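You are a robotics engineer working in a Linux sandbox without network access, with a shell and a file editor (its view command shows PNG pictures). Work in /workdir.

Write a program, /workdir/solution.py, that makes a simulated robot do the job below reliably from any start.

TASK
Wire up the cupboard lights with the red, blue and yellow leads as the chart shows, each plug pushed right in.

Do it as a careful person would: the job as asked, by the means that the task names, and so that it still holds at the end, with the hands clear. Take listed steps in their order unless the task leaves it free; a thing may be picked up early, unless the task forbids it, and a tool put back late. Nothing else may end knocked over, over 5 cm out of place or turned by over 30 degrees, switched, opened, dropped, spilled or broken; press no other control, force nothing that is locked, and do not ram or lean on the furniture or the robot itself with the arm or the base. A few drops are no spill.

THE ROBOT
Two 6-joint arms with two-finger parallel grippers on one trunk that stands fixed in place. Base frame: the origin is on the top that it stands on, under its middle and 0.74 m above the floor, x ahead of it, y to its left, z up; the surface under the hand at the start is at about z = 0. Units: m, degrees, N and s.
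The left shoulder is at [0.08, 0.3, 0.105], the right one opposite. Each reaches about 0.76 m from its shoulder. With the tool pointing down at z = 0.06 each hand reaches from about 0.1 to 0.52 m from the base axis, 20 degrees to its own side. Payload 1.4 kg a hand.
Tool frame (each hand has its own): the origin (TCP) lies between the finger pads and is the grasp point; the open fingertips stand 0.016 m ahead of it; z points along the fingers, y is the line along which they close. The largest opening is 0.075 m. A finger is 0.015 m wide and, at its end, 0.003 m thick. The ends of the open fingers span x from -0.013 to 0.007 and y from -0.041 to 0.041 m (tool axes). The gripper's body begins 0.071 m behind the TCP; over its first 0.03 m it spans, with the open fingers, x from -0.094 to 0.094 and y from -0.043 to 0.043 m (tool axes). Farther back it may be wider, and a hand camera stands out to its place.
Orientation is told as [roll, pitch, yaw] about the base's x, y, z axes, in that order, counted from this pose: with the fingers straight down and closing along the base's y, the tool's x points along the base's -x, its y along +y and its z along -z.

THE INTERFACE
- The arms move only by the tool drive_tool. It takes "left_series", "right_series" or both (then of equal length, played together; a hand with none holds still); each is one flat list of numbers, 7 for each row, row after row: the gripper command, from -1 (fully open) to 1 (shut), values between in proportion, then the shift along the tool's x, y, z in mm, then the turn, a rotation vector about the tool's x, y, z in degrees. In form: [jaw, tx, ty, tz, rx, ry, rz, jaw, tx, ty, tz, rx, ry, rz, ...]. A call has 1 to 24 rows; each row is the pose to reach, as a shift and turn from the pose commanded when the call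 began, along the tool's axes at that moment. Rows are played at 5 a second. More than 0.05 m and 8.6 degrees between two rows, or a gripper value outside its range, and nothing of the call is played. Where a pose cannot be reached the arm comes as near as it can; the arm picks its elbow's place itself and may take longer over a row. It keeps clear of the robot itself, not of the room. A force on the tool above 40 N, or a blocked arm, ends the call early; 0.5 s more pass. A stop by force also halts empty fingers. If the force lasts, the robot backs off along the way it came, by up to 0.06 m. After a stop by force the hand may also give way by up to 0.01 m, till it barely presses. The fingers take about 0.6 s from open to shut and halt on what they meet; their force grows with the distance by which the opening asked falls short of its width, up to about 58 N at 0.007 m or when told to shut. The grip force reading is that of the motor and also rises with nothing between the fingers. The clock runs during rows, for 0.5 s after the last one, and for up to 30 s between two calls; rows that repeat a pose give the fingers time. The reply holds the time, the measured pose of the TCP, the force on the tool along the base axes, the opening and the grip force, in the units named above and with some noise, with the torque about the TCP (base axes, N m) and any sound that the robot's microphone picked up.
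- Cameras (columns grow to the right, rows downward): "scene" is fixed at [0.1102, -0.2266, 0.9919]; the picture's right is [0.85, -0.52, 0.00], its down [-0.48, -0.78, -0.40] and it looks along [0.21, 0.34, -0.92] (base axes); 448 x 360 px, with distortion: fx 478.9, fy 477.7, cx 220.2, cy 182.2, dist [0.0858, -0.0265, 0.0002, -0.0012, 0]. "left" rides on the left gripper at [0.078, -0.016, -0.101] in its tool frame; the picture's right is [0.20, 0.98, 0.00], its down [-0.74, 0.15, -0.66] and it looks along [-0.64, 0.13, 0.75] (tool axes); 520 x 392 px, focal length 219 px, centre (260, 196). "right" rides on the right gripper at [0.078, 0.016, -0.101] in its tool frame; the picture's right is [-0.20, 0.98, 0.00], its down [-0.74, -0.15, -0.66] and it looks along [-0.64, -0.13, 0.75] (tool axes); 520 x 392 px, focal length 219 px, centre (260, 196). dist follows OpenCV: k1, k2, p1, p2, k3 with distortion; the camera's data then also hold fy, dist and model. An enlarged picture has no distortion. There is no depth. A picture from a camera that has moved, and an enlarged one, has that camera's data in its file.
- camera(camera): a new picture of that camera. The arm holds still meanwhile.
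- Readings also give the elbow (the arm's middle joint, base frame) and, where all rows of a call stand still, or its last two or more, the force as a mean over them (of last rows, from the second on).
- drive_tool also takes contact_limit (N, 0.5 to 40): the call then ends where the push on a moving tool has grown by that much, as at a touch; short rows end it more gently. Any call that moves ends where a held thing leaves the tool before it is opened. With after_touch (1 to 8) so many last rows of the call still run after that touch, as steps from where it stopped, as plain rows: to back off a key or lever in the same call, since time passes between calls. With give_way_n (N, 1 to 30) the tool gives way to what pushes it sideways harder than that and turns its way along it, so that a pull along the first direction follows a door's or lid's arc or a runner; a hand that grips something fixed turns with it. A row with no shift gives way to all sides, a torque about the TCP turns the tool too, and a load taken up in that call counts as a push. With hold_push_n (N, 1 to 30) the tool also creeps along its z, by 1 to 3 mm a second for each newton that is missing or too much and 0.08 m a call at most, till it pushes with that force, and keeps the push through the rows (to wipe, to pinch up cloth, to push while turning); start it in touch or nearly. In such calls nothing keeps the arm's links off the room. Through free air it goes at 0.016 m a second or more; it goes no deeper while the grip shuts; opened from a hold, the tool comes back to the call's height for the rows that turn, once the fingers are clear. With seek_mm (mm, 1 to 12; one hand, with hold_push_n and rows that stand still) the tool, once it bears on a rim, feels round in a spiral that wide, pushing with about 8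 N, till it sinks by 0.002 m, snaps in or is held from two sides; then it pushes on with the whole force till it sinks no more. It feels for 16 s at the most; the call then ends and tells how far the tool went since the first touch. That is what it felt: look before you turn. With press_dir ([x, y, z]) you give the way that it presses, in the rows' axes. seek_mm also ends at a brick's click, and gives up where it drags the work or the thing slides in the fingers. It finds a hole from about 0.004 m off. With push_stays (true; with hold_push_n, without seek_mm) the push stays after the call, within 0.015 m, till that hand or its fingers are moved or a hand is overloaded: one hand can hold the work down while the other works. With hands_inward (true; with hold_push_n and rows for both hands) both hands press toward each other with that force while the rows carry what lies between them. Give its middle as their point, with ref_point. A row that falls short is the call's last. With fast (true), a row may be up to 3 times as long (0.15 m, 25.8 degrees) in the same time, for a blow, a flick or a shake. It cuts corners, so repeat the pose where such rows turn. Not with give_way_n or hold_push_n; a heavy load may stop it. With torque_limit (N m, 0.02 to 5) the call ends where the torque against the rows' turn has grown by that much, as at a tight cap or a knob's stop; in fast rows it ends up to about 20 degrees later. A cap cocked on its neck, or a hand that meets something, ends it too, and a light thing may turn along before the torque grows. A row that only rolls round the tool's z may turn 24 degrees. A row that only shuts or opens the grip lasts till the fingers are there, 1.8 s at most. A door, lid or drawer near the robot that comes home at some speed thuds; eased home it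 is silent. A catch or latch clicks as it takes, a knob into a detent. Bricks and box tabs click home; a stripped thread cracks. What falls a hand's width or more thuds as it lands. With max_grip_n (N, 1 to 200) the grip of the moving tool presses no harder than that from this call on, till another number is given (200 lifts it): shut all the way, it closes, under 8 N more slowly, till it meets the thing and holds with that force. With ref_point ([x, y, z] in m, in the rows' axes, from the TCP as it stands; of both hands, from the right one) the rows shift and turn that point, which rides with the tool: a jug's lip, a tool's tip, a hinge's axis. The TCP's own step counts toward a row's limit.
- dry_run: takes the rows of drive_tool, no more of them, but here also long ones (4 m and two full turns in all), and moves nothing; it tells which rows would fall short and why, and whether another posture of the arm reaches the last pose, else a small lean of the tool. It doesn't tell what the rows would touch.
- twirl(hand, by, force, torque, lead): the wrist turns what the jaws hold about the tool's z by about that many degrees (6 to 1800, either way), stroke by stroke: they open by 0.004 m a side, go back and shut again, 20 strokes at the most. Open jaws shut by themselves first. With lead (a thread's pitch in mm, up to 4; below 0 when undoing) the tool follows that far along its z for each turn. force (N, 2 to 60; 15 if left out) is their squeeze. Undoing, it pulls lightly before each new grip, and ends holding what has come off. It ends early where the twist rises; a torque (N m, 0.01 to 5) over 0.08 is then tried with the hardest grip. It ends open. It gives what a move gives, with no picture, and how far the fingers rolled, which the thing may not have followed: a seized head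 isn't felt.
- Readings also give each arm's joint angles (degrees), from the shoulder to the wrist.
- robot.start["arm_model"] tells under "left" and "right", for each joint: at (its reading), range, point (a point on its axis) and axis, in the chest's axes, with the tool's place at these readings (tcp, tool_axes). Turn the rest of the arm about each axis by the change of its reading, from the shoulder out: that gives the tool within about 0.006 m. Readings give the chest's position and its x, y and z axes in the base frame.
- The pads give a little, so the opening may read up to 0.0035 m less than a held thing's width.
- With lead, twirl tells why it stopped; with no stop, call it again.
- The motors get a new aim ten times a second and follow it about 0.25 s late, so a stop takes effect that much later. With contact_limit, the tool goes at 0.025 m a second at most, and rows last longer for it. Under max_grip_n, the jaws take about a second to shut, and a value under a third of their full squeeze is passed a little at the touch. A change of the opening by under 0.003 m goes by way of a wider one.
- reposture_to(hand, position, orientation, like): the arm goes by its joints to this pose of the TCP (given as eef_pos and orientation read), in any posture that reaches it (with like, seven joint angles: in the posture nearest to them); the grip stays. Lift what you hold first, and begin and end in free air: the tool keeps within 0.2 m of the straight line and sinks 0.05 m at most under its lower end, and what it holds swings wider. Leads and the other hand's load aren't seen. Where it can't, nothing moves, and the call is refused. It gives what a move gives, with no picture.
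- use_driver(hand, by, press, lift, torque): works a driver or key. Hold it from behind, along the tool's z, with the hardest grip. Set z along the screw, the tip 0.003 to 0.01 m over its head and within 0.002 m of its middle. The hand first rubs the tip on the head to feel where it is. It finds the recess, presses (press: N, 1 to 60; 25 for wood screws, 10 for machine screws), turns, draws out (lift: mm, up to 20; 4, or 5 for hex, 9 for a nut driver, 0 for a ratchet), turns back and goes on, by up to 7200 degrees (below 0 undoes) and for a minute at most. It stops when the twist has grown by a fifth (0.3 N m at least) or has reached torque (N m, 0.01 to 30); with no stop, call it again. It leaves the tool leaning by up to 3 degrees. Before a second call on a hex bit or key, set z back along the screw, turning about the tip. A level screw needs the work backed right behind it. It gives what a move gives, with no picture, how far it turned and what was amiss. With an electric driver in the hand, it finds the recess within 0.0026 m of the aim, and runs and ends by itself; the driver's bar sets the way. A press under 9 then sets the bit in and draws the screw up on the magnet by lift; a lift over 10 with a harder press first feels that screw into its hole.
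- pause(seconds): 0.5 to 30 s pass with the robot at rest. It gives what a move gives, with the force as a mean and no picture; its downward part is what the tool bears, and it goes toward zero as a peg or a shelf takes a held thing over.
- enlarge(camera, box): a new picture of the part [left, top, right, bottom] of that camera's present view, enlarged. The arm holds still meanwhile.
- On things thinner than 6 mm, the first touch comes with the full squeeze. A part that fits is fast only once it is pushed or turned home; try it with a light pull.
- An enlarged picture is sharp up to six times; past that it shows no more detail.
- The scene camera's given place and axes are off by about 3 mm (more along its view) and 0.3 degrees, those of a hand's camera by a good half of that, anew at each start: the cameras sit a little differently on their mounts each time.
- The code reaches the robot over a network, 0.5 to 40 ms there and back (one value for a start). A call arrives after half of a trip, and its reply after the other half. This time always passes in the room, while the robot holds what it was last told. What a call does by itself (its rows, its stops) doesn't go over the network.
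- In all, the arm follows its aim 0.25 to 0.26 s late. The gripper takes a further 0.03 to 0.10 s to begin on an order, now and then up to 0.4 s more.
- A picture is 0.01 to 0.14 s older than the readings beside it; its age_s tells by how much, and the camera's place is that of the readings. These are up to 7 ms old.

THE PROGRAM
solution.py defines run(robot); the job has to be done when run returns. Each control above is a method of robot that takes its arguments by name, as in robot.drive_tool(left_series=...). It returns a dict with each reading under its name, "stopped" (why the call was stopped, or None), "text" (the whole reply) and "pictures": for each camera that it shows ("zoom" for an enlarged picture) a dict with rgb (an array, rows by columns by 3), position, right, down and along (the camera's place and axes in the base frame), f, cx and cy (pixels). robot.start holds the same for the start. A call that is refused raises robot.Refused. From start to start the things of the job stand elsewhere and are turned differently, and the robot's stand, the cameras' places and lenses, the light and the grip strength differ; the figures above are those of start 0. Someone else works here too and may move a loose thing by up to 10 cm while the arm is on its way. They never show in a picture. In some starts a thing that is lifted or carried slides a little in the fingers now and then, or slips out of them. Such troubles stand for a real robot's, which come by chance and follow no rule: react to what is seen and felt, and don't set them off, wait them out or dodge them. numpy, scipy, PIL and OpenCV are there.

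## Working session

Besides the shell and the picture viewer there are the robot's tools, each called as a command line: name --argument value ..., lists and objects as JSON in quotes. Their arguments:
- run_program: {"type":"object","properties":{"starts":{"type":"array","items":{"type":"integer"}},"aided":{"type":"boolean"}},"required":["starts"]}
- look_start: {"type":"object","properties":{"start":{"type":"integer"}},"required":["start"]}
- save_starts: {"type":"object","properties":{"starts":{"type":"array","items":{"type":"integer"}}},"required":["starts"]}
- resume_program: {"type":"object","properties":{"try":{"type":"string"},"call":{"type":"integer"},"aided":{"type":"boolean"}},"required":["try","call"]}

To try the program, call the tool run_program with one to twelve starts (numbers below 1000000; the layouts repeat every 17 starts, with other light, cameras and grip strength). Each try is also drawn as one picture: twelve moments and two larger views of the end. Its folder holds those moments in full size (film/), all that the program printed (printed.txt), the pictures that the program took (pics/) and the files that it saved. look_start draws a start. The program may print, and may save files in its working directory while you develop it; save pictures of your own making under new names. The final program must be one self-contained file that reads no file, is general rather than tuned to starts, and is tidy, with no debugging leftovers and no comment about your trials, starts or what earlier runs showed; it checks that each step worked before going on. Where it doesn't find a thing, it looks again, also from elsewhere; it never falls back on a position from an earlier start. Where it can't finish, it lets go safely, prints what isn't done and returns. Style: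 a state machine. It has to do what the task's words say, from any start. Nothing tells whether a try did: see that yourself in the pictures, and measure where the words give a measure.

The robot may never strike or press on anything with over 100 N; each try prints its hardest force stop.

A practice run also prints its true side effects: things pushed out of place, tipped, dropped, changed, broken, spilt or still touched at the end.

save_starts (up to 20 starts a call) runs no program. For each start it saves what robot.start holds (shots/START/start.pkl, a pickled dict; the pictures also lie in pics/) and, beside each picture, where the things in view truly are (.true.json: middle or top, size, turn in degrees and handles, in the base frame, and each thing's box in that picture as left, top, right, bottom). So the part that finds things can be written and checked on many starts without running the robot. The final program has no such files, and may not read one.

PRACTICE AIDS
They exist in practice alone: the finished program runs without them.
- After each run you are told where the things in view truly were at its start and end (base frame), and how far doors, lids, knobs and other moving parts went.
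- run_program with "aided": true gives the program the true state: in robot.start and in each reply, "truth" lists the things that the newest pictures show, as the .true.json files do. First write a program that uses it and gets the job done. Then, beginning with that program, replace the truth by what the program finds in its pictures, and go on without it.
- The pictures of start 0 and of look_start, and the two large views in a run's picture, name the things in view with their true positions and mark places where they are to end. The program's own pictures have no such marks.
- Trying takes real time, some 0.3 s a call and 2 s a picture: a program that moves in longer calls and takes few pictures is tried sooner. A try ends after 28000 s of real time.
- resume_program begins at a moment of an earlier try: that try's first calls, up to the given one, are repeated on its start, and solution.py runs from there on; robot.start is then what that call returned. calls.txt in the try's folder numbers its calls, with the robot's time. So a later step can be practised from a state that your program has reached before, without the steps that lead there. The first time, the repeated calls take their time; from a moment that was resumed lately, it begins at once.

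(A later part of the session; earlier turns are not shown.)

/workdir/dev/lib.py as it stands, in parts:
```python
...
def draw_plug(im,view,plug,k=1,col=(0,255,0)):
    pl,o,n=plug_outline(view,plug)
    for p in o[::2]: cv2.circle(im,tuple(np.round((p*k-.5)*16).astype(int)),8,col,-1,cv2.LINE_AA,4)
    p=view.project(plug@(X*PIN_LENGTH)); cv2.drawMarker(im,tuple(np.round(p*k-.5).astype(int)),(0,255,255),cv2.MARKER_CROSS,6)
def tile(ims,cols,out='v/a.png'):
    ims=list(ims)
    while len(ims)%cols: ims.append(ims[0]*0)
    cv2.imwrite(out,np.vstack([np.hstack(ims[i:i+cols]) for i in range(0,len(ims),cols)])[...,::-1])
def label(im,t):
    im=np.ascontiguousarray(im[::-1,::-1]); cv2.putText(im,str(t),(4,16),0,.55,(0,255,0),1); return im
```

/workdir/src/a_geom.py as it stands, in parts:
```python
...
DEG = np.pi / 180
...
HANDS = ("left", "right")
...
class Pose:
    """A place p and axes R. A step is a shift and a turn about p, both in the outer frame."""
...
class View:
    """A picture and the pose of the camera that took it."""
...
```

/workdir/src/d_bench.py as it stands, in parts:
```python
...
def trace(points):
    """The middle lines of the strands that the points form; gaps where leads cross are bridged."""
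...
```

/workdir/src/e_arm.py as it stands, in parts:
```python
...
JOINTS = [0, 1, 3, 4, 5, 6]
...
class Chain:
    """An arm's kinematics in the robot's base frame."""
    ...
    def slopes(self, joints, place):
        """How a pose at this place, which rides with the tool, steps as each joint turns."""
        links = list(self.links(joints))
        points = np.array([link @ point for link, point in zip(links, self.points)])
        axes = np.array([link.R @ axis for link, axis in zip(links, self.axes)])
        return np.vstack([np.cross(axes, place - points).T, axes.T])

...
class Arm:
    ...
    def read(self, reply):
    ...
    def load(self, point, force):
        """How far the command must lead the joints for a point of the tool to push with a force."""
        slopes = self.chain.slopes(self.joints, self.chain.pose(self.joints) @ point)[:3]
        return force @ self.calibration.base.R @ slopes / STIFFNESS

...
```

```bash
cd /workdir; grep -E "ERRAND|STATE|HINDER|REFUSED|SHORT|stopped|dry" runs/012_start16/trace.txt | grep -v -E "SURVEY ->|PLAN ->" | cut -c1-230; echo; grep -E "ERRAND|STATE|HINDER|REFUSED|SHORT|stopped|dry" runs/012_start14/trace.txt | grep -v -E "SURVEY ->|PLAN ->" | cut -c1-200 | head -70
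```

```text
0 STATE FIND_BOARD -> SURVEY
17   ERRAND blue switch OUT right plug [-65.9 -99.2   6.5] h24 open 32 pitch -15 pinch None yaw 0 tail 0 spot [ -32.5 -136.     6.5] h0
34 STATE TAKE_PLUG -> LAY_PLUG
39 STATE LAY_PLUG -> SURVEY
45   ERRAND red driver OUT left plug [-134.3   77.2    6.5] h43 open 32 pitch -15 pinch None yaw 0 tail 0 spot None
61 STATE TAKE_PLUG -> CARRY
62 STATE CARRY -> AIM
75 STATE AIM -> PUSH
86     drive l [-26.3  90.   26.2] [  0.9 -12.8  -1.7] F [ 0.3 -0.9  0.3] lag [0. 0. 0. 0. 0. 0.] gap 12.0  stopped in row 6 (left hand): the arm was blocked; the commanded pose is now the measured one 
86 STATE PUSH -> HINDERED
90 STATE RECOVER -> LAY_PLUG
95 STATE LAY_PLUG -> SURVEY
102   ERRAND red switch IN right plug [ -87.8 -154.2    6.5] h-53 open 21 pitch -15 pinch [-118.3 -114.2    0. ] h-48 yaw 0 tail 63 spot [-62.5 -80.    6.5] h0
110 STATE TAKE_LEAD -> LAY_LEAD
114 STATE LAY_LEAD -> SURVEY
120   ERRAND red driver OUT left plug [-51.1  82.2   6.5] h4 open 32 pitch -15 pinch None yaw 0 tail 0 spot None
134 STATE TAKE_PLUG -> CARRY
135 STATE CARRY -> AIM
148 STATE AIM -> PUSH
159 STATE PUSH -> LET_GO
166 STATE LET_GO -> SURVEY
171   ERRAND red switch IN right plug [-63.8 -97.3   6.5] h-23 open 32 pitch -15 pinch None yaw 0 tail 0 spot None
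187 STATE TAKE_PLUG -> RECOVER
189 STATE RECOVER -> SURVEY
194   ERRAND red switch IN right plug [-59.8 -92.5   6.5] h-22 open 32 pitch -15 pinch None yaw 0 tail 0 spot None
210 STATE TAKE_PLUG -> CARRY
211 STATE CARRY -> AIM
224 STATE AIM -> PUSH
233 STATE PUSH -> LET_GO
240 STATE LET_GO -> SURVEY
246   ERRAND blue light B IN right plug [ -30.9 -198.8    6.5] h13 open 32 pitch -15 pinch None yaw 0 tail 0 spot None
253     drive r [ -49.7 -204.7    5.3] [ -0.4 -13.9  10.9] F [-1.   0.5  1.7] lag [0. 0. 0. 0. 0. 0.] gap 32.0  stopped in row 3 (right hand): the force on the tool passed its limit at 40 N (the readings are from after the stop); 
253 STATE TAKE_PLUG -> HINDERED
255 STATE RECOVER -> SURVEY
261   ERRAND blue light B IN right plug [ -31.2 -198.4    6.5] h13 open 32 pitch -15 pinch None yaw 0 tail 0 spot None
277 STATE TAKE_PLUG -> CARRY
278 STATE CARRY -> AIM
291 STATE AIM -> PUSH
302 STATE PUSH -> LET_GO
309 STATE LET_GO -> SURVEY
314   ERRAND blue switch OUT right plug [ -24.4 -114.     6.5] h4 open 28 pitch -15 pinch None yaw 0 tail 0 spot None
330 STATE TAKE_PLUG -> CARRY
331 STATE CARRY -> AIM
344 STATE AIM -> PUSH
355 STATE PUSH -> LET_GO
362 STATE LET_GO -> SURVEY
368   ERRAND yellow light A IN left plug [-32.6 227.7   6.5] h-11 open 32 pitch -15 pinch None yaw 0 tail 0 spot None
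384 STATE TAKE_PLUG -> CARRY
385 STATE CARRY -> AIM
398 STATE AIM -> PUSH
409 STATE PUSH -> LET_GO
416 STATE LET_GO -> SURVEY
421   ERRAND yellow light B LINK right plug [-162.5 -249.8    6.6] h-19 open 32 pitch -15 pinch None yaw 0 tail 0 spot None
437 STATE TAKE_PLUG -> CARRY
438 STATE CARRY -> AIM
451 STATE AIM -> PUSH
462 STATE PUSH -> LET_GO
469 STATE LET_GO -> SURVEY
491 STATE INSPECT -> FINISH
495 STATE FINISH -> DONE

0 STATE FIND_BOARD -> SURVEY
7   ERRAND blue switch OUT right plug [-27.1 -99.3   6.5] h-16 open 32 pitch -15 pinch None yaw 0 tail 0 spot [ -48.5 -144.     6.5] h0
23 STATE TAKE_PLUG -> LAY_PLUG
28 STATE LAY_PLUG -> SURVEY
34   ERRAND red driver OUT left plug [-83.9 197.7   6.5] h23 open 32 pitch -15 pinch None yaw 0 tail 0 spot None
50 STATE TAKE_PLUG -> CARRY
51 STATE CARRY -> AIM
64 STATE AIM -> PUSH
75 STATE PUSH -> LET_GO
82 STATE LET_GO -> SURVEY
87   ERRAND red switch IN right plug [-81.6 -31.4   6.5] h9 open 32 pitch -15 pinch None yaw 0 tail 0 spot None
103 STATE TAKE_PLUG -> CARRY
104 STATE CARRY -> AIM
117 STATE AIM -> PUSH
128 STATE PUSH -> LET_GO
135 STATE LET_GO -> SURVEY
141   ERRAND blue switch OUT right plug [ -50.8 -148.8    6.5] h-4 open 32 pitch -15 pinch None yaw 0 tail 0 spot None
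157 STATE TAKE_PLUG -> CARRY
158 STATE CARRY -> AIM
171 STATE AIM -> PUSH
182 STATE PUSH -> LET_GO
189 STATE LET_GO -> SURVEY
204   ERRAND blue light B IN right plug [ -29.7 -244.     6.5] h-18 open 21 pitch -15 pinch [ -78.1 -228.1    0. ] h-27 yaw 0 tail 69 spot [-110.5 -156.     6.5] h0
212     drive r [ -77.9 -227.8    3.8] [  0.1 -15.1 -26.3] F [1.3 1.2 1.4] lag [0. 0. 0. 0. 0. 0.] gap 3.0  stopped in row 2 (right hand): the held thing left the tool; the commanded pose is now the m
212 STATE TAKE_LEAD -> HINDERED
214 STATE RECOVER -> SURVEY
229   ERRAND blue light B IN right plug [ -29.9 -248.4    6.5] h-20 open 21 pitch -15 pinch [ -82.6 -226.7    0. ] h-32 yaw 0 tail 72 spot [-110.5 -156.     6.5] h0
237     drive r [ -82.  -226.1    3.8] [  0.1 -15.  -32.1] F [0.8 0.4 1.4] lag [0. 0. 0. 0. 0. 0.] gap 3.0  stopped in row 2 (right hand): the held thing left the tool; the commanded pose is now the m
237 STATE TAKE_LEAD -> HINDERED
239 STATE RECOVER -> SURVEY
254   ERRAND blue light B IN right plug [ -29.4 -247.9    6.5] h-20 open 21 pitch -15 pinch [ -89.3 -221.2    0. ] h-41 yaw 0 tail 81 spot [-110.5 -156.     6.5] h0
262 STATE TAKE_LEAD -> LAY_LEAD
266 STATE LAY_LEAD -> SURVEY
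285   ERRAND blue light B IN right plug [-105.4 -152.6    6.5] h121 open 24 pitch 8 pinch None yaw 0 tail 0 spot [ -32.5 -192.     6.5] h0
302 STATE TAKE_PLUG -> LAY_PLUG
308 STATE LAY_PLUG -> SURVEY
313   ERRAND blue light B IN right plug [ -46.9 -197.9    6.5] h-14 open 21 pitch -15 pinch None yaw 0 tail 0 spot None
327 STATE TAKE_PLUG -> RECOVER
329 STATE RECOVER -> SURVEY
336   ERRAND blue light B IN right plug [ -48.7 -197.5    6.5] h-16 open 24 pitch 8 pinch None yaw 0 tail 0 spot [ -48.5 -200.     6.5] h0
348 STATE TAKE_PLUG -> LAY_PLUG
353 STATE LAY_PLUG -> SURVEY
362   ERRAND blue light B IN right plug [ -49.6 -200.8    6.5] h-16 open 21 pitch 8 pinch None yaw 0 tail 0 spot [ -40.5 -200.     6.5] h0
372 STATE TAKE_PLUG -> LAY_PLUG
377 STATE LAY_PLUG -> SURVEY
381   ERRAND None
397   ERRAND None
412     drive r [-134.   -85.9  126.2] [-0.1 -8.1  0.8] F [-3.7 -5.4 -3.8] lag [0. 0. 0. 0. 0. 0.] gap 75.1   SHORT clock: 387.4
412 STATE RECOVER -> SURVEY
427     drive r [-137.7  -86.9  121.6] [-0.8 -7.9  1.2] F [-3.  -5.4 -3.4] lag [0. 0. 0. 0. 0. 0.] gap 75.1   SHORT clock: 403.4
427 STATE RECOVER -> SURVEY
442     drive r [-133.9  -92.3  124.5] [-0.8 -8.1  1.2] F [-2.6 -5.4 -3.2] lag [0. 0. 0. 0. 0. 0.] gap 75.1   SHORT clock: 419.4
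442 STATE RECOVER -> SURVEY
457     drive r [-131.8  -89.   123.4] [-0.1 -8.   1.4] F [-0.1  1.2  1.4] lag [0. 0. 0. 0. 0. 0.] gap 75.1  stopped in row 5 (right hand): the arm was blocked; the commanded pose is now the measured 
457 STATE RECOVER -> SURVEY
472     drive r [-131.7  -85.7  126.7] [ 0.2 -8.6  1.2] F [-3.5 -5.9 -3.1] lag [0. 0. 0. 0. 0. 0.] gap 75.1   SHORT clock: 451.2
472 STATE RECOVER -> SURVEY
487     drive r [-138.6  -81.9  120.8] [-0.6 -7.9  1. ] F [-2.4 -5.5 -3.8] lag [0. 0. 0. 0. 0. 0.] gap 75.1   SHORT clock: 467.1
487 STATE RECOVER -> SURVEY
502     drive r [-134.2  -88.   123.8] [-0.8 -7.8  0.9] F [-2.8 -6.6 -2.2] lag [0. 0. 0. 0. 0. 0.] gap 75.1   SHORT clock: 482.8
502 STATE RECOVER -> SURVEY
517     drive r [-135.1  -86.1  124.5] [-0.6 -7.9  0.9] F [-2.8 -5.9 -3. ] lag [0. 0. 0. 0. 0. 0.] gap 75.1   SHORT clock: 498.8
517 STATE RECOVER -> SURVEY
532     drive r [-137.3  -85.9  122. ] [-0.7 -7.8  0.9] F [-3.4 -6.3 -4.2] lag [0. 0. 0. 0. 0. 0.] gap 75.1   SHORT clock: 514.7
532 STATE RECOVER -> SURVEY
547     drive r [-135.7  -86.9  121.5] [-0.5 -7.7  1.4] F [0.4 0.8 0.6] lag [0. 0. 0. 0. 0. 0.] gap 75.1  stopped in row 5 (right hand): the arm was blocked; the commanded pose is now the measured one
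547 STATE RECOVER -> SURVEY
562     drive r [-129.8  -85.6  127. ] [ 0.5 -8.7  1.2] F [-1.3 -6.4 -4.3] lag [0. 0. 0. 0. 0. 0.] gap 75.1   SHORT clock: 547.0
562 STATE RECOVER -> SURVEY
577     drive r [-136.1  -86.   121.5] [-0.7 -7.8  1. ] F [-2.6 -6.3 -2.4] lag [0. 0. 0. 0. 0. 0.] gap 75.1   SHORT clock: 563.5
```

View /workdir/runs/012_start16/film.png

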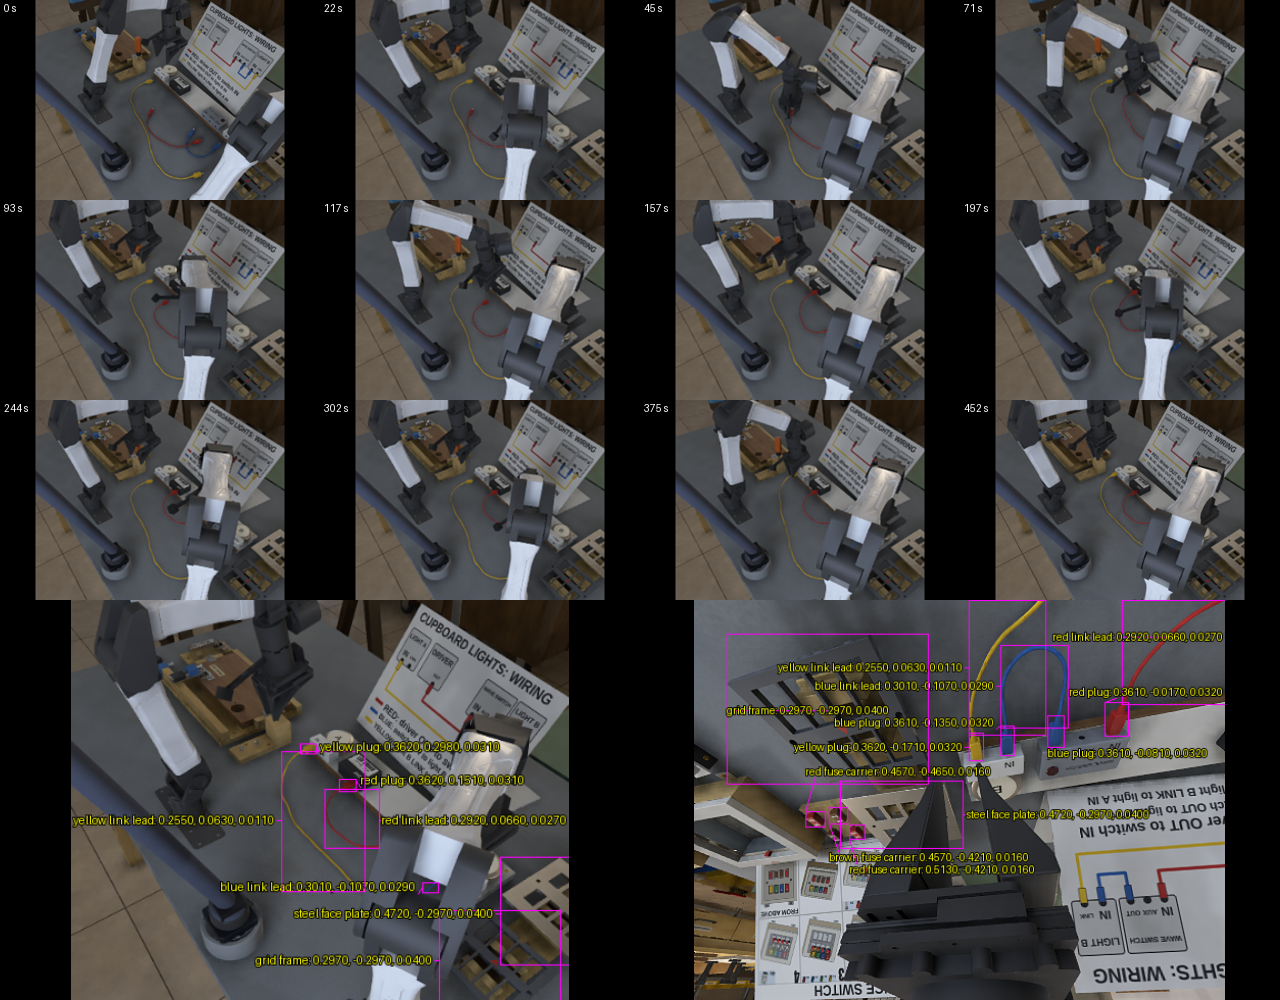

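```bash
cd /workdir; cat > dev/tr.sh <<'E'
#!/bin/sh
# tr.sh run from to
awk -v a=$2 -v b=$3 '$1>=a && $1<=b' /workdir/runs/$1/trace.txt | cut -c1-${4:-190}
E
chmod +x dev/tr.sh; dev/tr.sh 012_start16 45 90; dev/tr.sh 012_start16 246 277
```

```text
45     plugs {'red': ['[ -71.2 -159.6    6.5] h-11', '[-134.3   77.2    6.5] h43'], 'blue': ['[ -38.  -138.6    6.5] h-3', '[ -30.9 -198.5    6.5] h14'], 'yellow': ['[-32.7 227.5   6.5] h-11
45   ERRAND red driver OUT left plug [-134.3   77.2    6.5] h43 open 32 pitch -15 pinch None yaw 0 tail 0 spot None
46     drive r [ -83.7 -245.6  143.2] [ -0.  -10.   -0.1] F [2.9 1.8 2.5] lag [-0.  -0.9  0.3 -0.3 -0.5 -0.5] gap 75.2   
46 STATE PLAN -> TAKE_PLUG
47     drive l [-145.9   67.1   91.8] [  0.1 -15.   42.8] F [0.5 0.9 1.9] lag [0.1 0.8 0.4 0.6 0.6 0.3] gap 32.0   
48     drive l [-146.1   68.5   41.9] [  0.7 -15.   42.8] F [-0.2 -1.8  1.7] lag [-0.3  0.3  0.4 -0.6  0.6 -0.6] gap 32.0   
49     view 4 l [-148.5   72.5   41. ] [  1.6 -15.   42.7] 
49     follow [-133.8   77.9    6.5] h43
50     drive l [-144.6   67.6   13.6] [  0.2 -15.   43.5] F [-0.2 -0.4  3.1] lag [-0.3  0.3  0.2 -0.4  0.6  0.3] gap 32.0   
51     view 0 l [-144.6   67.6   13.6] [  0.2 -15.   43.5] 
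51     follow [-131.4   76.9    6.6] h43
52     drive l [-146.1   69.2    3.3] [  0.8 -15.1  43. ] F [-1.4  0.1  6.7] lag [-0.7  1.1  0.5 -1.6  0.5 -0.9] gap 32.0   
53     view 0 l [-146.1   69.2    3.3] [  0.8 -15.1  43. ] 
53     follow [-132.3   76.6    6.6] h44
54     drive l [-145.2   68.8    3.9] [  1.8 -15.2  42.3] F [-4.   3.7  3. ] lag [-0.8  1.1 -0.7 -2.6  0.4 -0.5] gap 32.0   
55     view 0 l [-145.2   68.8    3.9] [  1.8 -15.2  42.3] 
55     follow [-131.7   76.5    6.6] h44
56     drive l [-145.    68.7    4. ] [  2.7 -14.7  41.6] F [-6.5  3.7  4.8] lag [-0.6  1.5 -0.9 -3.2  0.9  0.5] gap 32.0   
57     view 0 l [-145.    68.7    4. ] [  2.7 -14.7  41.6] 
57     follow [-131.8   76.2    6.6] h43
58     drive l [-144.9   68.4    4.3] [  4.  -14.5  41.2] F [-7.2  3.1  6.3] lag [-0.7  1.4 -0.4 -4.5  1.   0.6] gap 32.0   
59     view 0 l [-144.9   68.4    4.3] [  4.  -14.5  41.2] 
59     follow [-131.7   76.     6.5] h43
60     drive l [-138.1   61.7    3.5] [  2.1 -14.6  41.7] F [-5.5  2.6  4. ] lag [-0.5  1.2 -0.3 -2.5  1.   0.6] gap 12.0   
61     view 0 l [-138.1   61.7    3.5] [  2.1 -14.6  41.7] tip [-118.4  -11.4  -25. ] [-0.6 -1.5 43.2]
61     locate [-123.5   72.7    6.2] h43 share 0.71 step [1.5 3.2 0.3] [ 0.2  0.9 -0.2]
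61 STATE TAKE_PLUG -> CARRY
62     drive l [-53.9  89.4  29.7] [  2.6 -13.9  -1.4] F [-1.7 -0.7  1.5] lag [-0.6  1.2  0.1 -0.5 -0.7 -0.7] gap 12.0   
62 STATE CARRY -> AIM
63     view 7 l [-52.1  89.4  29.2] [  2.8 -14.1  -1.7] tip [-24.9   0.3   0.7] [ 0.5 -0.2 -0.3]
64     drive l [-40.8  87.9  29.4] [  2.1 -14.   -1.1] F [-4.2  2.1  0.1] lag [-0.4  0.8 -0.8 -0.5 -0.4 -0.6] gap 12.0   
65     view 6 l [-41.   88.2  29.3] [  2.2 -14.   -1.3] tip [-13.8  -0.8   0.7] [-0.1 -0.  -0.1]
66     view 0 l [-41.   88.2  29.3] [  2.2 -14.   -1.3] tip [-13.8  -0.8   0.7] [-0.1 -0.  -0.1]
66     locate [-22.6  86.2  32.2] h0 share 0.71 step [0.2 0.  0.4] [0.5 0.1 0.4]
67     drive l [-37.8  88.1  27.1] [  2.2 -13.8  -1.3] F [-4.6  2.  -0.4] lag [-0.7  1.  -1.3 -0.3 -0.4 -0.3] gap 12.0   
68     view 8 l [-37.7  88.   27.3] [  2.2 -13.8  -1.3] tip [-10.3  -0.9  -0.9] [0.4 0.3 0.4]
69     drive l [-29.8  88.1  28.1] [  2.  -14.1  -0.3] F [-5.1  2.4 -1.7] lag [-0.6  0.7 -0.9 -0.4 -0.4 -0.4] gap 12.0   
70     view 5 l [-29.9  87.9  28.2] [  2.  -14.1  -0.4] tip [-2.4 -0.6  0.1] [0.2 0.  1.2]
71     view 0 l [-29.9  87.9  28.2] [  2.  -14.1  -0.4] tip [-2.4 -0.6  0.1] [0.2 0.  1.2]
71     locate [-11.3  86.3  31.3] h1 share 0.75 step [0.1 0.1 0.2] [ 0.8 -0.4  0.1]
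72     drive l [-29.1  89.5  27.7] [  2.2 -14.   -0.3] F [-4.2  1.3 -1.3] lag [-0.5  0.8 -1.1 -0.4 -0.4 -0.2] gap 12.0   
73     view 5 l [-29.1  89.5  27.5] [  2.1 -13.9  -0.3] tip [-1.6  1.1 -0.4] [ 1.1 -0.3  1.5]
74     drive l [-24.8  87.2  27.7] [  2.  -14.   -0.2] F [-6.3  1.8 -1.6] lag [-0.6  0.5 -0.7 -0.5 -0.4 -0.3] gap 12.0   
75     view 6 l [-24.6  87.1  28. ] [  2.  -14.1  -0.2] tip [ 2.9 -1.3  0.2] [ 1.  -0.4  1.5]
75 STATE AIM -> PUSH
76     drive l [-23.7  90.5  27.9] [  1.4 -13.5  -0.8] F [-4.6 -1.6 -0.2] lag [-0.8  0.3 -0.7 -2.   1.4 -0.6] gap 12.0   
77     view 6 l [-24.4  90.   27.8] [  1.3 -13.4  -1. ] tip [ 3.2  1.3 -0.4] [0.3 0.3 0.6]
78     drive l [-23.6  90.   28. ] [  1.1 -13.3  -1.4] F [-3.3 -2.7  0.4] lag [-0.9 -0.5 -1.  -6.7  0.8 -0.5] gap 12.0   
79     view 6 l [-24.2  90.2  27.8] [  1.2 -13.2  -1.6] tip [ 3.4  1.2 -0.5] [ 0.2  0.4 -0. ]
80     drive l [-23.1  90.3  27.9] [  1.  -13.3  -1.3] F [-4.7 -1.3 -1.6] lag [-1.  -0.9 -1.3 -9.7  2.5 -0.5] gap 12.0   
81     view 6 l [-24.   90.1  27.6] [  1.  -13.2  -1.5] tip [ 3.5  1.1 -0.6] [-0.   0.5 -0. ]
82     drive l [-23.3  90.2  27.5] [  1.  -13.4  -1.4] F [-8.  -2.  -1.8] lag [ -1.3  -1.2  -1.9 -12.7   4.   -0.4] gap 12.0   
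83     view 6 l [-23.8  90.1  27.4] [  1.  -13.3  -1.5] tip [ 3.7  1.1 -0.8] [-0.   0.4  0. ]
84     drive l [-22.5  90.3  27.7] [  1.  -13.5  -1.3] F [-8.3 -3.  -2.3] lag [ -1.5  -1.5  -2.3 -15.6   5.6  -0.3] gap 12.0   
85     view 6 l [-23.6  90.2  27.2] [  1.  -13.3  -1.5] tip [ 3.9  1.2 -1. ] [-0.   0.4 -0. ]
86     drive l [-26.3  90.   26.2] [  0.9 -12.8  -1.7] F [ 0.3 -0.9  0.3] lag [0. 0. 0. 0. 0. 0.] gap 12.0  stopped in row 6 (left hand): the arm was blocked; the commanded pose is now the m
86 STATE PUSH -> HINDERED
87     drive l [-26.6  90.   26.2] [  0.9 -12.7  -1.8] F [-1.6 -0.1 -0.5] lag [-0.   0.  -0.  -0.   0.1  0.1] gap 12.0   
88     drive l [-51.6  90.   27. ] [  0.5 -13.6  -0.7] F [ 4.1 -1.4  1.3] lag [ 0.7 -0.9  0.7  0.1  0.5  0.3] gap 12.0   
90 STATE RECOVER -> LAY_PLUG
246     plugs {'red': [], 'blue': ['[ -40.7 -132.1    6.5] h-5', '[ -30.9 -198.8    6.5] h13'], 'yellow': ['[-32.3 227.4   6.5] h-11', '[-162.6 -250.     6.5] h-19']}
246   ERRAND blue light B IN right plug [ -30.9 -198.8    6.5] h13 open 32 pitch -15 pinch None yaw 0 tail 0 spot None
247     drive l [-83.  246.7 143.4] [  0.  -10.3   0.5] F [-4.  -1.  -2.6] lag [ 0.2  1.  -1.4  0.1 -0.4 -0.6] gap 75.2   
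247 STATE PLAN -> TAKE_PLUG
248     drive r [ -46.3 -204.5   90.2] [ -0.6 -14.3  12.3] F [3.3 3.4 2.1] lag [-0.1 -1.3  0.5 -0.9 -0.9 -0.9] gap 32.0   
249     drive r [ -47.7 -205.    40.6] [ -0.8 -13.7  12.5] F [0.4 0.3 2. ] lag [-0.1  0.   0.6 -1.2 -0.9 -0.7] gap 32.0   
250     view 6 r [ -47.4 -204.8   41.8] [ -0.7 -13.8  12.5] 
250     follow [ -30.6 -199.4    6.4] h11
251     drive r [ -49.4 -204.7   11. ] [ -0.4 -13.7  11.1] F [1.  1.8 2. ] lag [-0.1  0.3  0.1 -0.8 -0.8  0.4] gap 32.0   
252     view 4 r [ -49.4 -204.8   11.7] [ -0.5 -13.8  11.1] 
252     follow [ -30.7 -199.4    6.4] h11
253     drive r [ -49.7 -204.7    5.3] [ -0.4 -13.9  10.9] F [-1.   0.5  1.7] lag [0. 0. 0. 0. 0. 0.] gap 32.0  stopped in row 3 (right hand): the force on the tool passed its limit at 40 N 
253 STATE TAKE_PLUG -> HINDERED
254     drive r [ -49.7 -204.7    5.3] [ -0.4 -13.9  10.9] F [-0.6 -0.5  1.7] lag [ 0.  0.  0. -0.  0.  0.] gap 32.0   
255     drive r [ -48.7 -203.1   91.1] [ -0.4 -14.1  11.1] F [ 0.4  0.4 -1.8] lag [-0.2 -1.  -0.8  0.7 -0.1  0. ] gap 32.0   
255 STATE RECOVER -> SURVEY
256     drive l [-108.9  161.3  140.5] [ 0.6 -7.5  0.6] F [-3.1  1.6 -2.1] lag [-0.1  1.4 -2.3  0.7  0.  -0.4] gap 75.2   
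257     view 9 l [-108.6  160.9  140.7] [ 0.5 -7.6  0.8] 
258     drive r [-104.7 -157.5  143.4] [ 0.1 -8.   0.1] F [-2.3 -3.3 -3.1] lag [-0.1  0.7 -1.   0.8 -0.4  0.3] gap 75.2   
259     view 12 r [-104.2 -157.7  143.8] [ 0.1 -8.2 -0.1] 
259 STATE SURVEY -> PLAN
261     plugs {'red': [], 'blue': ['[ -40.5 -131.9    6.5] h-4', '[ -31.2 -198.4    6.5] h13'], 'yellow': ['[-32.6 227.6   6.5] h-11', '[-162.9 -250.1    6.6] h-19']}
261   ERRAND blue light B IN right plug [ -31.2 -198.4    6.5] h13 open 32 pitch -15 pinch None yaw 0 tail 0 spot None
262     drive l [-89.3 247.1 142.4] [ 0.6 -9.7  0.7] F [-3.9 -1.  -2.4] lag [-0.2  1.9 -2.3 -0.4 -1.1 -1.3] gap 75.2   
262 STATE PLAN -> TAKE_PLUG
263     drive r [ -44.8 -201.6   92.6] [ -0.2 -15.1  13.3] F [2.7 2.3 1.8] lag [-0.3 -1.   0.7 -0.5 -0.8 -0.8] gap 32.0   
264     drive r [ -45.6 -201.8   43. ] [ -0.2 -15.   13.4] F [-0.1  0.5  1.9] lag [-0.5  0.7  0.4 -0.3 -0.7 -0.6] gap 32.0   
265     view 7 r [ -45.6 -201.5   44. ] [ -0.  -15.1  13.3] 
265     follow [ -30.8 -199.2    6.4] h11
266     drive r [ -45.5 -203.    16. ] [ -0.3 -14.8  11.1] F [-0.1  0.4  2.4] lag [-0.5  0.8  0.6 -0.7  0.3  0.5] gap 32.0   
267     view 4 r [ -45.7 -202.4   16.6] [ -0.1 -14.9  11.1] 
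267     follow [ -30.8 -199.4    6.4] h11
268     drive r [ -46.8 -203.2    4.5] [ -0.3 -14.2  10.8] F [-0.3 -0.4  7.2] lag [-0.5  0.8  1.3 -2.   0.3  0.7] gap 32.0   
269     view 4 r [ -47.  -203.1    5. ] [ -0.3 -14.3  10.8] 
269     follow [ -30.8 -199.2    6.4] h11
270     drive r [ -45.5 -202.4    5.2] [ -0.2 -14.1  10.5] F [-5.8 -2.1  1.7] lag [-0.4  1.4 -1.  -2.2  0.4  0.5] gap 32.0   
271     view 4 r [ -45.5 -202.1    5. ] [ -0.2 -14.2  10.5] 
271     follow [ -30.9 -199.     6.4] h11
272     drive r [ -45.3 -202.1    4.6] [ -0.4 -14.   10.5] F [-6.5 -3.6  3.3] lag [-0.4  1.8 -1.1 -2.4  0.4  0.4] gap 32.0   
273     view 4 r [ -45.4 -202.1    4.9] [ -0.4 -14.   10.5] 
273     follow [ -30.9 -199.2    6.4] h11
274     drive r [ -45.4 -202.     4.4] [ -0.5 -13.7  10.5] F [-7.  -2.4  5.7] lag [-0.5  2.1 -0.9 -2.7  0.3  0.4] gap 32.0   
275     view 4 r [ -45.3 -202.     4.9] [ -0.5 -13.8  10.5] 
275     follow [ -30.8 -199.     6.4] h11
276     drive r [ -43.1 -200.2    4.6] [ -0.1 -14.   10.3] F [-6.9 -2.3  5. ] lag [-0.4  1.8 -0.7 -2.3  0.6  0.3] gap 12.0   
277     view 0 r [ -43.1 -200.2    4.6] [ -0.1 -14.   10.3] tip [-19.8   3.5 -24.6] [-0.8 -1.3 11. ]
277     locate [ -28.8 -197.2    6.4] h11 share 1.00 step [-0.2  0.   0.2] [-0.3 -0.5  0.1]
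277 STATE TAKE_PLUG -> CARRY
```

```bash
cd /workdir; cat > dev/tq.py <<'E'
exec(open('/workdir/dev/lib.py').read())
import re
np.set_printoptions(precision=2,suppress=True,linewidth=220,formatter={'float':lambda x:'%6.2f'%x})
for run in sys.argv[1:]:
    log=pickle.load(open('runs/%s/log.pkl'%run,'rb')); T=open('runs/%s/trace.txt'%run).read().split('\n'); on=False
    ch={h:Chain(log[0][2]['arm_model'][h],log[0][2]['chest position']) for h in HANDS}
    for i,l in enumerate(T):
        if 'AIM -> PUSH' in l: on=True; print()
        if 'STATE PUSH' in l: on=False
        if on and ' drive ' in l:
            c=int(l.split()[0]); o=log[c][2]; h='left' if ' drive l' in l else 'right'
            q=np.array(o[h+'_joint angles'])[JOINTS]*DEG; J=ch[h].slopes(q,np.array(o[h+'_eef_pos']))
            F=np.array(o.get(h+'_mean force',o[h+'_contact_force'])); w=np.r_[F,o[h+'_moment']]
            lag=np.array([float(x) for x in re.search(r'lag \[(.*?)\]',l).group(1).split()])
            tip=re.search(r'tip (\[.*)',T[i+1]); print(c,h[0],'w',w,'tau',-J.T@w,'lag',lag,tip.group(1) if tip else l[-30:])
E
python3 dev/tq.py 012_start16 | cut -c1-215
```

```text
76 l w [ -3.79  -1.21  -0.40  -0.01  -0.05   0.02] tau [ -0.87  -0.24  -0.91  -0.61   0.47  -0.08] lag [ -0.80   0.30  -0.70  -2.00   1.40  -0.60] [ 3.2  1.3 -0.4] [0.3 0.3 0.6]
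78 l w [ -3.53  -1.01  -0.89   0.10   0.12   0.10] tau [ -0.70  -0.58  -1.20  -0.79   0.40  -0.11] lag [ -0.90  -0.50  -1.00  -6.70   0.80  -0.50] [ 3.4  1.2 -0.5] [ 0.2  0.4 -0. ]
80 l w [ -4.94  -1.86  -1.39   0.13   0.22   0.07] tau [ -1.18  -0.88  -1.68  -1.09   0.67  -0.10] lag [ -1.00  -0.90  -1.30  -9.70   2.50  -0.50] [ 3.5  1.1 -0.6] [-0.   0.5 -0. ]
82 l w [ -7.48  -1.83  -1.72   0.15   0.29   0.01] tau [ -1.60  -1.19  -2.55  -1.71   0.90  -0.03] lag [ -1.30  -1.20  -1.90 -12.70   4.00  -0.40] [ 3.7  1.1 -0.8] [-0.   0.4  0. ]
84 l w [ -8.34  -3.35  -1.45   0.18   0.32   0.07] tau [ -2.10  -1.15  -2.53  -1.75   1.16  -0.14] lag [ -1.50  -1.50  -2.30 -15.60   5.60  -0.30] [ 3.9  1.2 -1. ] [-0.   0.4 -0. ]
86 l w [-10.95  -3.20  -3.86   0.03   0.00  -0.03] tau [ -2.53  -1.67  -3.52  -1.98   1.37  -0.11] lag [  0.00   0.00   0.00   0.00   0.00   0.00]  pose is now the measured one 

149 l w [ -6.50   1.03   0.18   0.01  -0.09   0.02] tau [ -0.64  -0.26  -1.88  -1.44   0.31   0.04] lag [ -0.50   1.20  -1.10  -1.10   0.40  -0.70] [ 0.9 -0.1  0.7] [-0.1 -0.1  0.4]
151 l w [ -8.80   0.98  -1.04  -0.02  -0.05   0.04] tau [ -0.96  -0.77  -2.85  -1.96   0.54   0.02] lag [ -0.80   0.90  -1.50  -4.10   1.80  -0.70] [1.9 0.1 0.7] [-0.   0.1  0.1]
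153 l w [-11.54   1.29  -0.77   0.07   0.07   0.04] tau [ -1.27  -1.00  -3.75  -2.73   0.68   0.07] lag [ -1.20   0.60  -2.00  -7.10   2.90  -0.60] [ 3.2 -0.1  0.7] [ 0.1  0.1 -0. ]
155 l w [-12.92  -0.12  -2.25   0.09   0.13   0.04] tau [ -1.87  -1.54  -4.36  -2.95   1.02   0.02] lag [ -1.50   0.50  -2.70  -9.80   4.40  -0.60] [4.2 0.  0.6] [ 0.1  0.  -0.1]
157 l w [-15.17  -0.96  -2.03   0.14   0.22  -0.03] tau [ -2.51  -1.67  -4.92  -3.43   1.33   0.08] lag [ -1.80   0.40  -3.30 -12.70   5.70  -0.30] [ 4.7 -0.   0.8] [ 0.1  0.1 -0.1]
159 l w [-18.21   0.05  -3.32   0.09   0.01  -0.05] tau [ -2.69  -2.08  -6.07  -4.03   1.36   0.12] lag [ -1.90   0.10  -3.80 -14.80   7.00  -0.40] 8   7.   -0.4] gap 12.0 snap  

225 r w [ -7.66  -4.29  -0.22   0.00  -0.08  -0.04] tau [ -0.97  -0.53  -2.45  -2.01   0.33   0.13] lag [ -0.70   0.60  -1.50  -1.50   0.40  -0.90] [ 2.1 -0.1 -0.2] [-0.4 -0.6 -0.4]
227 r w [ -8.64  -2.42  -0.26  -0.07   0.05  -0.02] tau [ -1.80  -0.65  -2.42  -2.02   0.70   0.07] lag [ -1.30   0.20  -1.30  -4.30   2.70  -0.80] [ 3.7 -0.1 -0.2] [-0.2  0.2 -0.1]
229 r w [-13.14  -3.25  -1.18  -0.04  -0.04  -0.07] tau [ -2.80  -1.15  -3.67  -2.89   1.07   0.04] lag [ -1.80  -0.00  -1.70  -6.70   5.00  -0.60] [ 4.8 -0.1 -0.3] [-0.2  0.2  0.2]
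231 r w [-14.31  -2.12  -1.32  -0.08   0.10   0.03] tau [ -3.55  -1.34  -3.87  -3.04   1.42   0.09] lag [ -2.60  -0.10  -2.20  -9.10   7.20  -0.70] [ 5.5 -0.1 -0.3] [-0.1  0.1  0.1]
233 r w [-14.06   1.51   0.38  -0.05  -0.05   0.08] tau [ -4.59  -0.39  -2.55  -2.26   1.76  -0.01] lag [ -2.90  -0.30  -2.50 -10.90   9.50  -0.60] 9   9.5  -0.6] gap 12.0 snap  

292 r w [ -7.38  -2.49  -1.49  -0.03  -0.05  -0.08] tau [ -0.47  -0.89  -2.78  -1.86   0.16   0.03] lag [ -0.20   0.60  -1.60  -2.70  -0.40  -0.40] [2.3 0.2 0. ] [ 0.2 -0.2 -0.1]
294 r w [ -8.97  -2.34  -1.62   0.05   0.05   0.03] tau [ -0.88  -1.06  -3.28  -2.24   0.45   0.09] lag [ -0.60   0.80  -2.30  -4.20   2.40  -0.20] [3.3 0.2 0.1] [ 0.1 -0.2 -0.1]
296 r w [-10.87  -1.89  -2.30   0.04   0.17   0.05] tau [ -1.35  -1.47  -4.02  -2.71   0.71   0.09] lag [ -1.00   0.40  -2.70  -7.00   4.00  -0.30] [4.3 0.1 0.1] [-0.1  0.1 -0.2]
298 r w [-14.39  -1.64  -2.78   0.08   0.02  -0.01] tau [ -1.95  -1.65  -4.93  -3.30   0.98   0.01] lag [ -1.50   0.40  -3.30  -9.90   5.40  -0.60] [5.3 0.1 0.2] [-0.1 -0.  -0.3]
300 r w [-15.92  -0.48  -2.56  -0.01   0.12   0.00] tau [ -2.55  -1.76  -5.26  -3.62   1.24  -0.02] lag [ -1.90   0.20  -3.80 -12.60   6.70  -0.60] [6.  0.  0.2] [-0.2 -0.  -0.1]
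302 r w [-17.67  -0.12  -3.96   0.06   0.01   0.02] tau [ -2.97  -2.17  -5.94  -3.86   1.43  -0.03] lag [ -2.20  -0.10  -4.20 -15.20   8.00  -0.80] 2   8.   -0.8] gap 12.0 snap  

345 r w [ -7.01  -2.32  -1.12   0.04  -0.02  -0.05] tau [ -0.87  -0.76  -2.42  -1.69   0.39   0.04] lag [ -0.80   0.80  -1.30  -1.00   0.90  -0.80] [1.8 0.2 0.2] [-0.1 -0.3 -0.5]
347 r w [ -9.48  -1.47  -1.82  -0.08   0.01  -0.03] tau [ -1.68  -1.18  -3.16  -2.17   0.66   0.03] lag [ -1.20   0.70  -1.90  -3.50   3.00  -0.60] [3.  0.2 0.3] [ 0.  -0.  -0.1]
349 r w [-11.74  -1.14  -2.56   0.08   0.02   0.00] tau [ -2.31  -1.45  -3.78  -2.50   1.06   0.02] lag [ -1.70   0.60  -2.50  -5.90   4.80  -0.80] [4.4 0.2 0.2] [ 0.1 -0.1 -0.2]
351 r w [-14.39  -0.51  -2.22  -0.02   0.06  -0.01] tau [ -3.07  -1.53  -4.32  -3.02   1.34  -0.01] lag [ -2.20   0.40  -2.90  -8.70   6.80  -0.80] [5.3 0.2 0.2] [-0.1  0.2 -0.1]
353 r w [-16.62  -0.65  -3.00  -0.01   0.17   0.03] tau [ -3.56  -2.00  -5.20  -3.59   1.61   0.02] lag [ -2.80   0.30  -3.50 -11.30   8.50  -0.90] [5.7 0.2 0.2] [-0.1  0.1 -0.1]
355 r w [-18.32   0.38  -3.28   0.03   0.00   0.07] tau [ -4.27  -2.00  -5.38  -3.65   1.84   0.02] lag [ -3.00  -0.20  -3.50 -13.80  10.40  -0.90] 8  10.4  -0.9] gap 12.0 snap  

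399 l w [ -6.99   0.74  -0.48   0.02  -0.10   0.09] tau [  0.28  -0.48  -2.31  -1.61  -0.12  -0.04] lag [  0.40   1.90  -2.90  -2.00  -1.30  -1.00] [1.8 0.1 0. ] [ 0.4 -0.4  0.7]
401 l w [ -9.86   0.37  -0.95   0.05  -0.04   0.07] tau [  0.17  -0.84  -3.40  -2.35  -0.06  -0.03] lag [  0.40   1.60  -3.50  -5.30  -1.40  -0.60] [2.8 0.1 0.2] [0.5 0.  0.1]
403 l w [-12.26  -0.16  -2.42   0.10  -0.01   0.08] tau [  0.04  -1.40  -4.53  -2.95  -0.01  -0.04] lag [  0.30   1.30  -4.00  -8.70  -1.60  -1.00] [3.8 0.1 0.3] [0.4 0.2 0. ]
405 l w [-12.33  -0.79  -2.94   0.09   0.23   0.10] tau [ -0.11  -1.79  -4.91  -3.20   0.10  -0.07] lag [  0.30   1.20  -4.80 -11.90  -1.60  -0.60] [4.5 0.1 0.2] [-0.   0.1  0. ]
407 l w [-15.60  -0.24  -3.30   0.13   0.25   0.10] tau [  0.04  -2.12  -6.08  -4.02  -0.01  -0.03] lag [  0.30   1.00  -5.40 -15.00  -1.50  -0.70] [5.3 0.  0.3] [-0.   0.1 -0. ]
409 l w [-17.98  -0.23  -4.82   0.11   0.04   0.03] tau [ -0.02  -2.49  -7.02  -4.40   0.03   0.01] lag [  0.40   0.70  -6.10 -17.30  -1.30  -0.20] 3  -1.3  -0.2] gap 12.0 snap  

452 r w [ -5.21  -0.32  -0.11  -0.05   0.05  -0.06] tau [ -0.55  -0.39  -1.67  -1.26   0.27  -0.05] lag [ -0.50   0.70  -1.20  -2.10   0.10  -0.50] [ 0.6 -0.2  0.5] [-0.1 -0.  -0.3]
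454 r w [ -8.38  -0.69  -1.34   0.04   0.10  -0.07] tau [ -0.84  -0.95  -2.98  -2.04   0.51  -0.08] lag [ -0.50   0.70  -2.00  -4.50   1.70  -0.30] [ 2.  -0.2  0.5] [ 0.3 -0.1 -0. ]
456 r w [ -9.74  -0.39  -1.95  -0.03   0.09  -0.03] tau [ -1.15  -1.21  -3.52  -2.35   0.59  -0.04] lag [ -0.80   0.70  -2.90  -7.20   3.10  -0.40] [ 3.4 -0.2  0.5] [ 0.3 -0.2 -0.1]
458 r w [-12.96  -0.92  -1.68   0.01   0.05   0.04] tau [ -1.49  -1.27  -4.41  -3.06   0.76   0.03] lag [ -1.10   0.20  -3.10 -10.50   4.40  -0.40] [ 4.6 -0.2  0.5] [-0.   0.3  0.1]
460 r w [-14.94  -1.71  -3.11   0.10   0.23   0.05] tau [ -1.53  -1.95  -5.59  -3.74   0.92   0.04] lag [ -1.40   0.20  -3.80 -13.50   5.90  -0.30] [ 4.7 -0.3  0.6] [-0.1  0.4 -0. ]
462 r w [-14.91   0.50  -3.26   0.03   0.04   0.00] tau [ -2.11  -1.82  -5.22  -3.40   1.10  -0.08] lag [ -1.50  -0.30  -4.10 -15.90   6.70  -0.40] 9   6.7  -0.4] gap 12.0 snap  
```

```bash
cd /workdir; cat > dev/pv.py <<'E'
# pv.py run scale cols calls... : pictures of a run, upright, with the fitted plug drawn
exec(open('/workdir/dev/lib.py').read())
run,k,cols=sys.argv[1],float(sys.argv[2]),int(sys.argv[3]); d='runs/'+run
log=pickle.load(open(d+'/log.pkl','rb')); N={n['call']:n for n in pickle.load(open(d+'/notes.pkl','rb')) if 'pose' in n}
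def view_at(c):
    name,pic=list(log[c][2]['pictures'].items())[0]
    return View(dict(pic,rgb=cv2.imread('%s/pics/%03d_%s.png'%(d,c,name))[...,::-1]),Pose(*N[c]['pose']))
ims=[]
for c in map(int,sys.argv[4:]):
    c=max(x for x in N if x<=c); v=view_at(c); im=cv2.resize(v.rgb.astype(np.uint8),(int(520*k),int(392*k)),interpolation=cv2.INTER_CUBIC); kk=im.shape[1]/v.size[0]
    if 'plug' in N[c]: draw_plug(im,v,Pose(*N[c]['plug']),kk)
    ims.append(label(im,c))
tile(ims,cols)
E
grep -E "view" runs/012_start14/trace.txt | awk '$1>135 && $1<385 && $4=="r"' | awk '{printf "%s:%s ",$1,$7}' | cut -c1-1500; python3 dev/pv.py 012_start14 1 3 139 193 211 270 296 312 326 334 380
```

```text
139:148.4] 145:-148.3 147:-147.7 149:-150.8 151:-150. 153:-149.6 155:-149.6 157:-141.8 159:-145.3 161:-145.1 162:-145.1 164:-142.3 166:-143.1 167:-143.1 169:-144.8 171:-143.1 173:-143.5 175:-143.5 177:-143.6 179:-143.6 181:-143.6 186:-144.4 187:-144.4 193:144.7] 208:-227. 210:-227.5 218:142.4] 233:-224.5 235:-227.3 243:143.6] 258:-219.6 260:-222.4 270:144.3] 290:-170.1 292:-167.1 294:-164.8 296:-164.8 298:4.3] 300:4.7] 302:4.3] 305:-188.9 312:145.6] 317:-194.8 319:-193.8 321:-196. 323:-195.9 325:-195.3 327:-193.9 333:143.3] 340:-194. 342:-194.1 344:-195.3 346:-194. 348:-194.6 350:-199.3 357:145.7] 366:-196.6 368:-197.5 370:-197.8 372:-197.6 374:-199.5 381:144.9] [ WARN:0@0.272] global loadsave.cpp:275 findDecoder imread_('runs/012_start14/pics/210_right.png'): can't open/read file: check file path/integrity
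Traceback (most recent call last):
  File "/workdir/dev/pv.py", line 10, in <module>
    c=max(x for x in N if x<=c); v=view_at(c); im=cv2.resize(v.rgb.astype(np.uint8),(int(520*k),int(392*k)),interpolation=cv2.INTER_CUBIC); kk=im.shape[1]/v.size[0]
                                   ~~~~~~~^^^
  File "/workdir/dev/pv.py", line 7, in view_at
    return View(dict(pic,rgb=cv2.imread('%s/pics/%03d_%s.png'%(d,c,name))[...,::-1]),Pose(*N[c]['pose']))
                             ~~~~~~~~~~~~~~~~~~~~~~~~~~~~~~~~~~~~~~~~~~~~^^^^^^^^^^
TypeError: 'NoneType' object is not subscriptable
```

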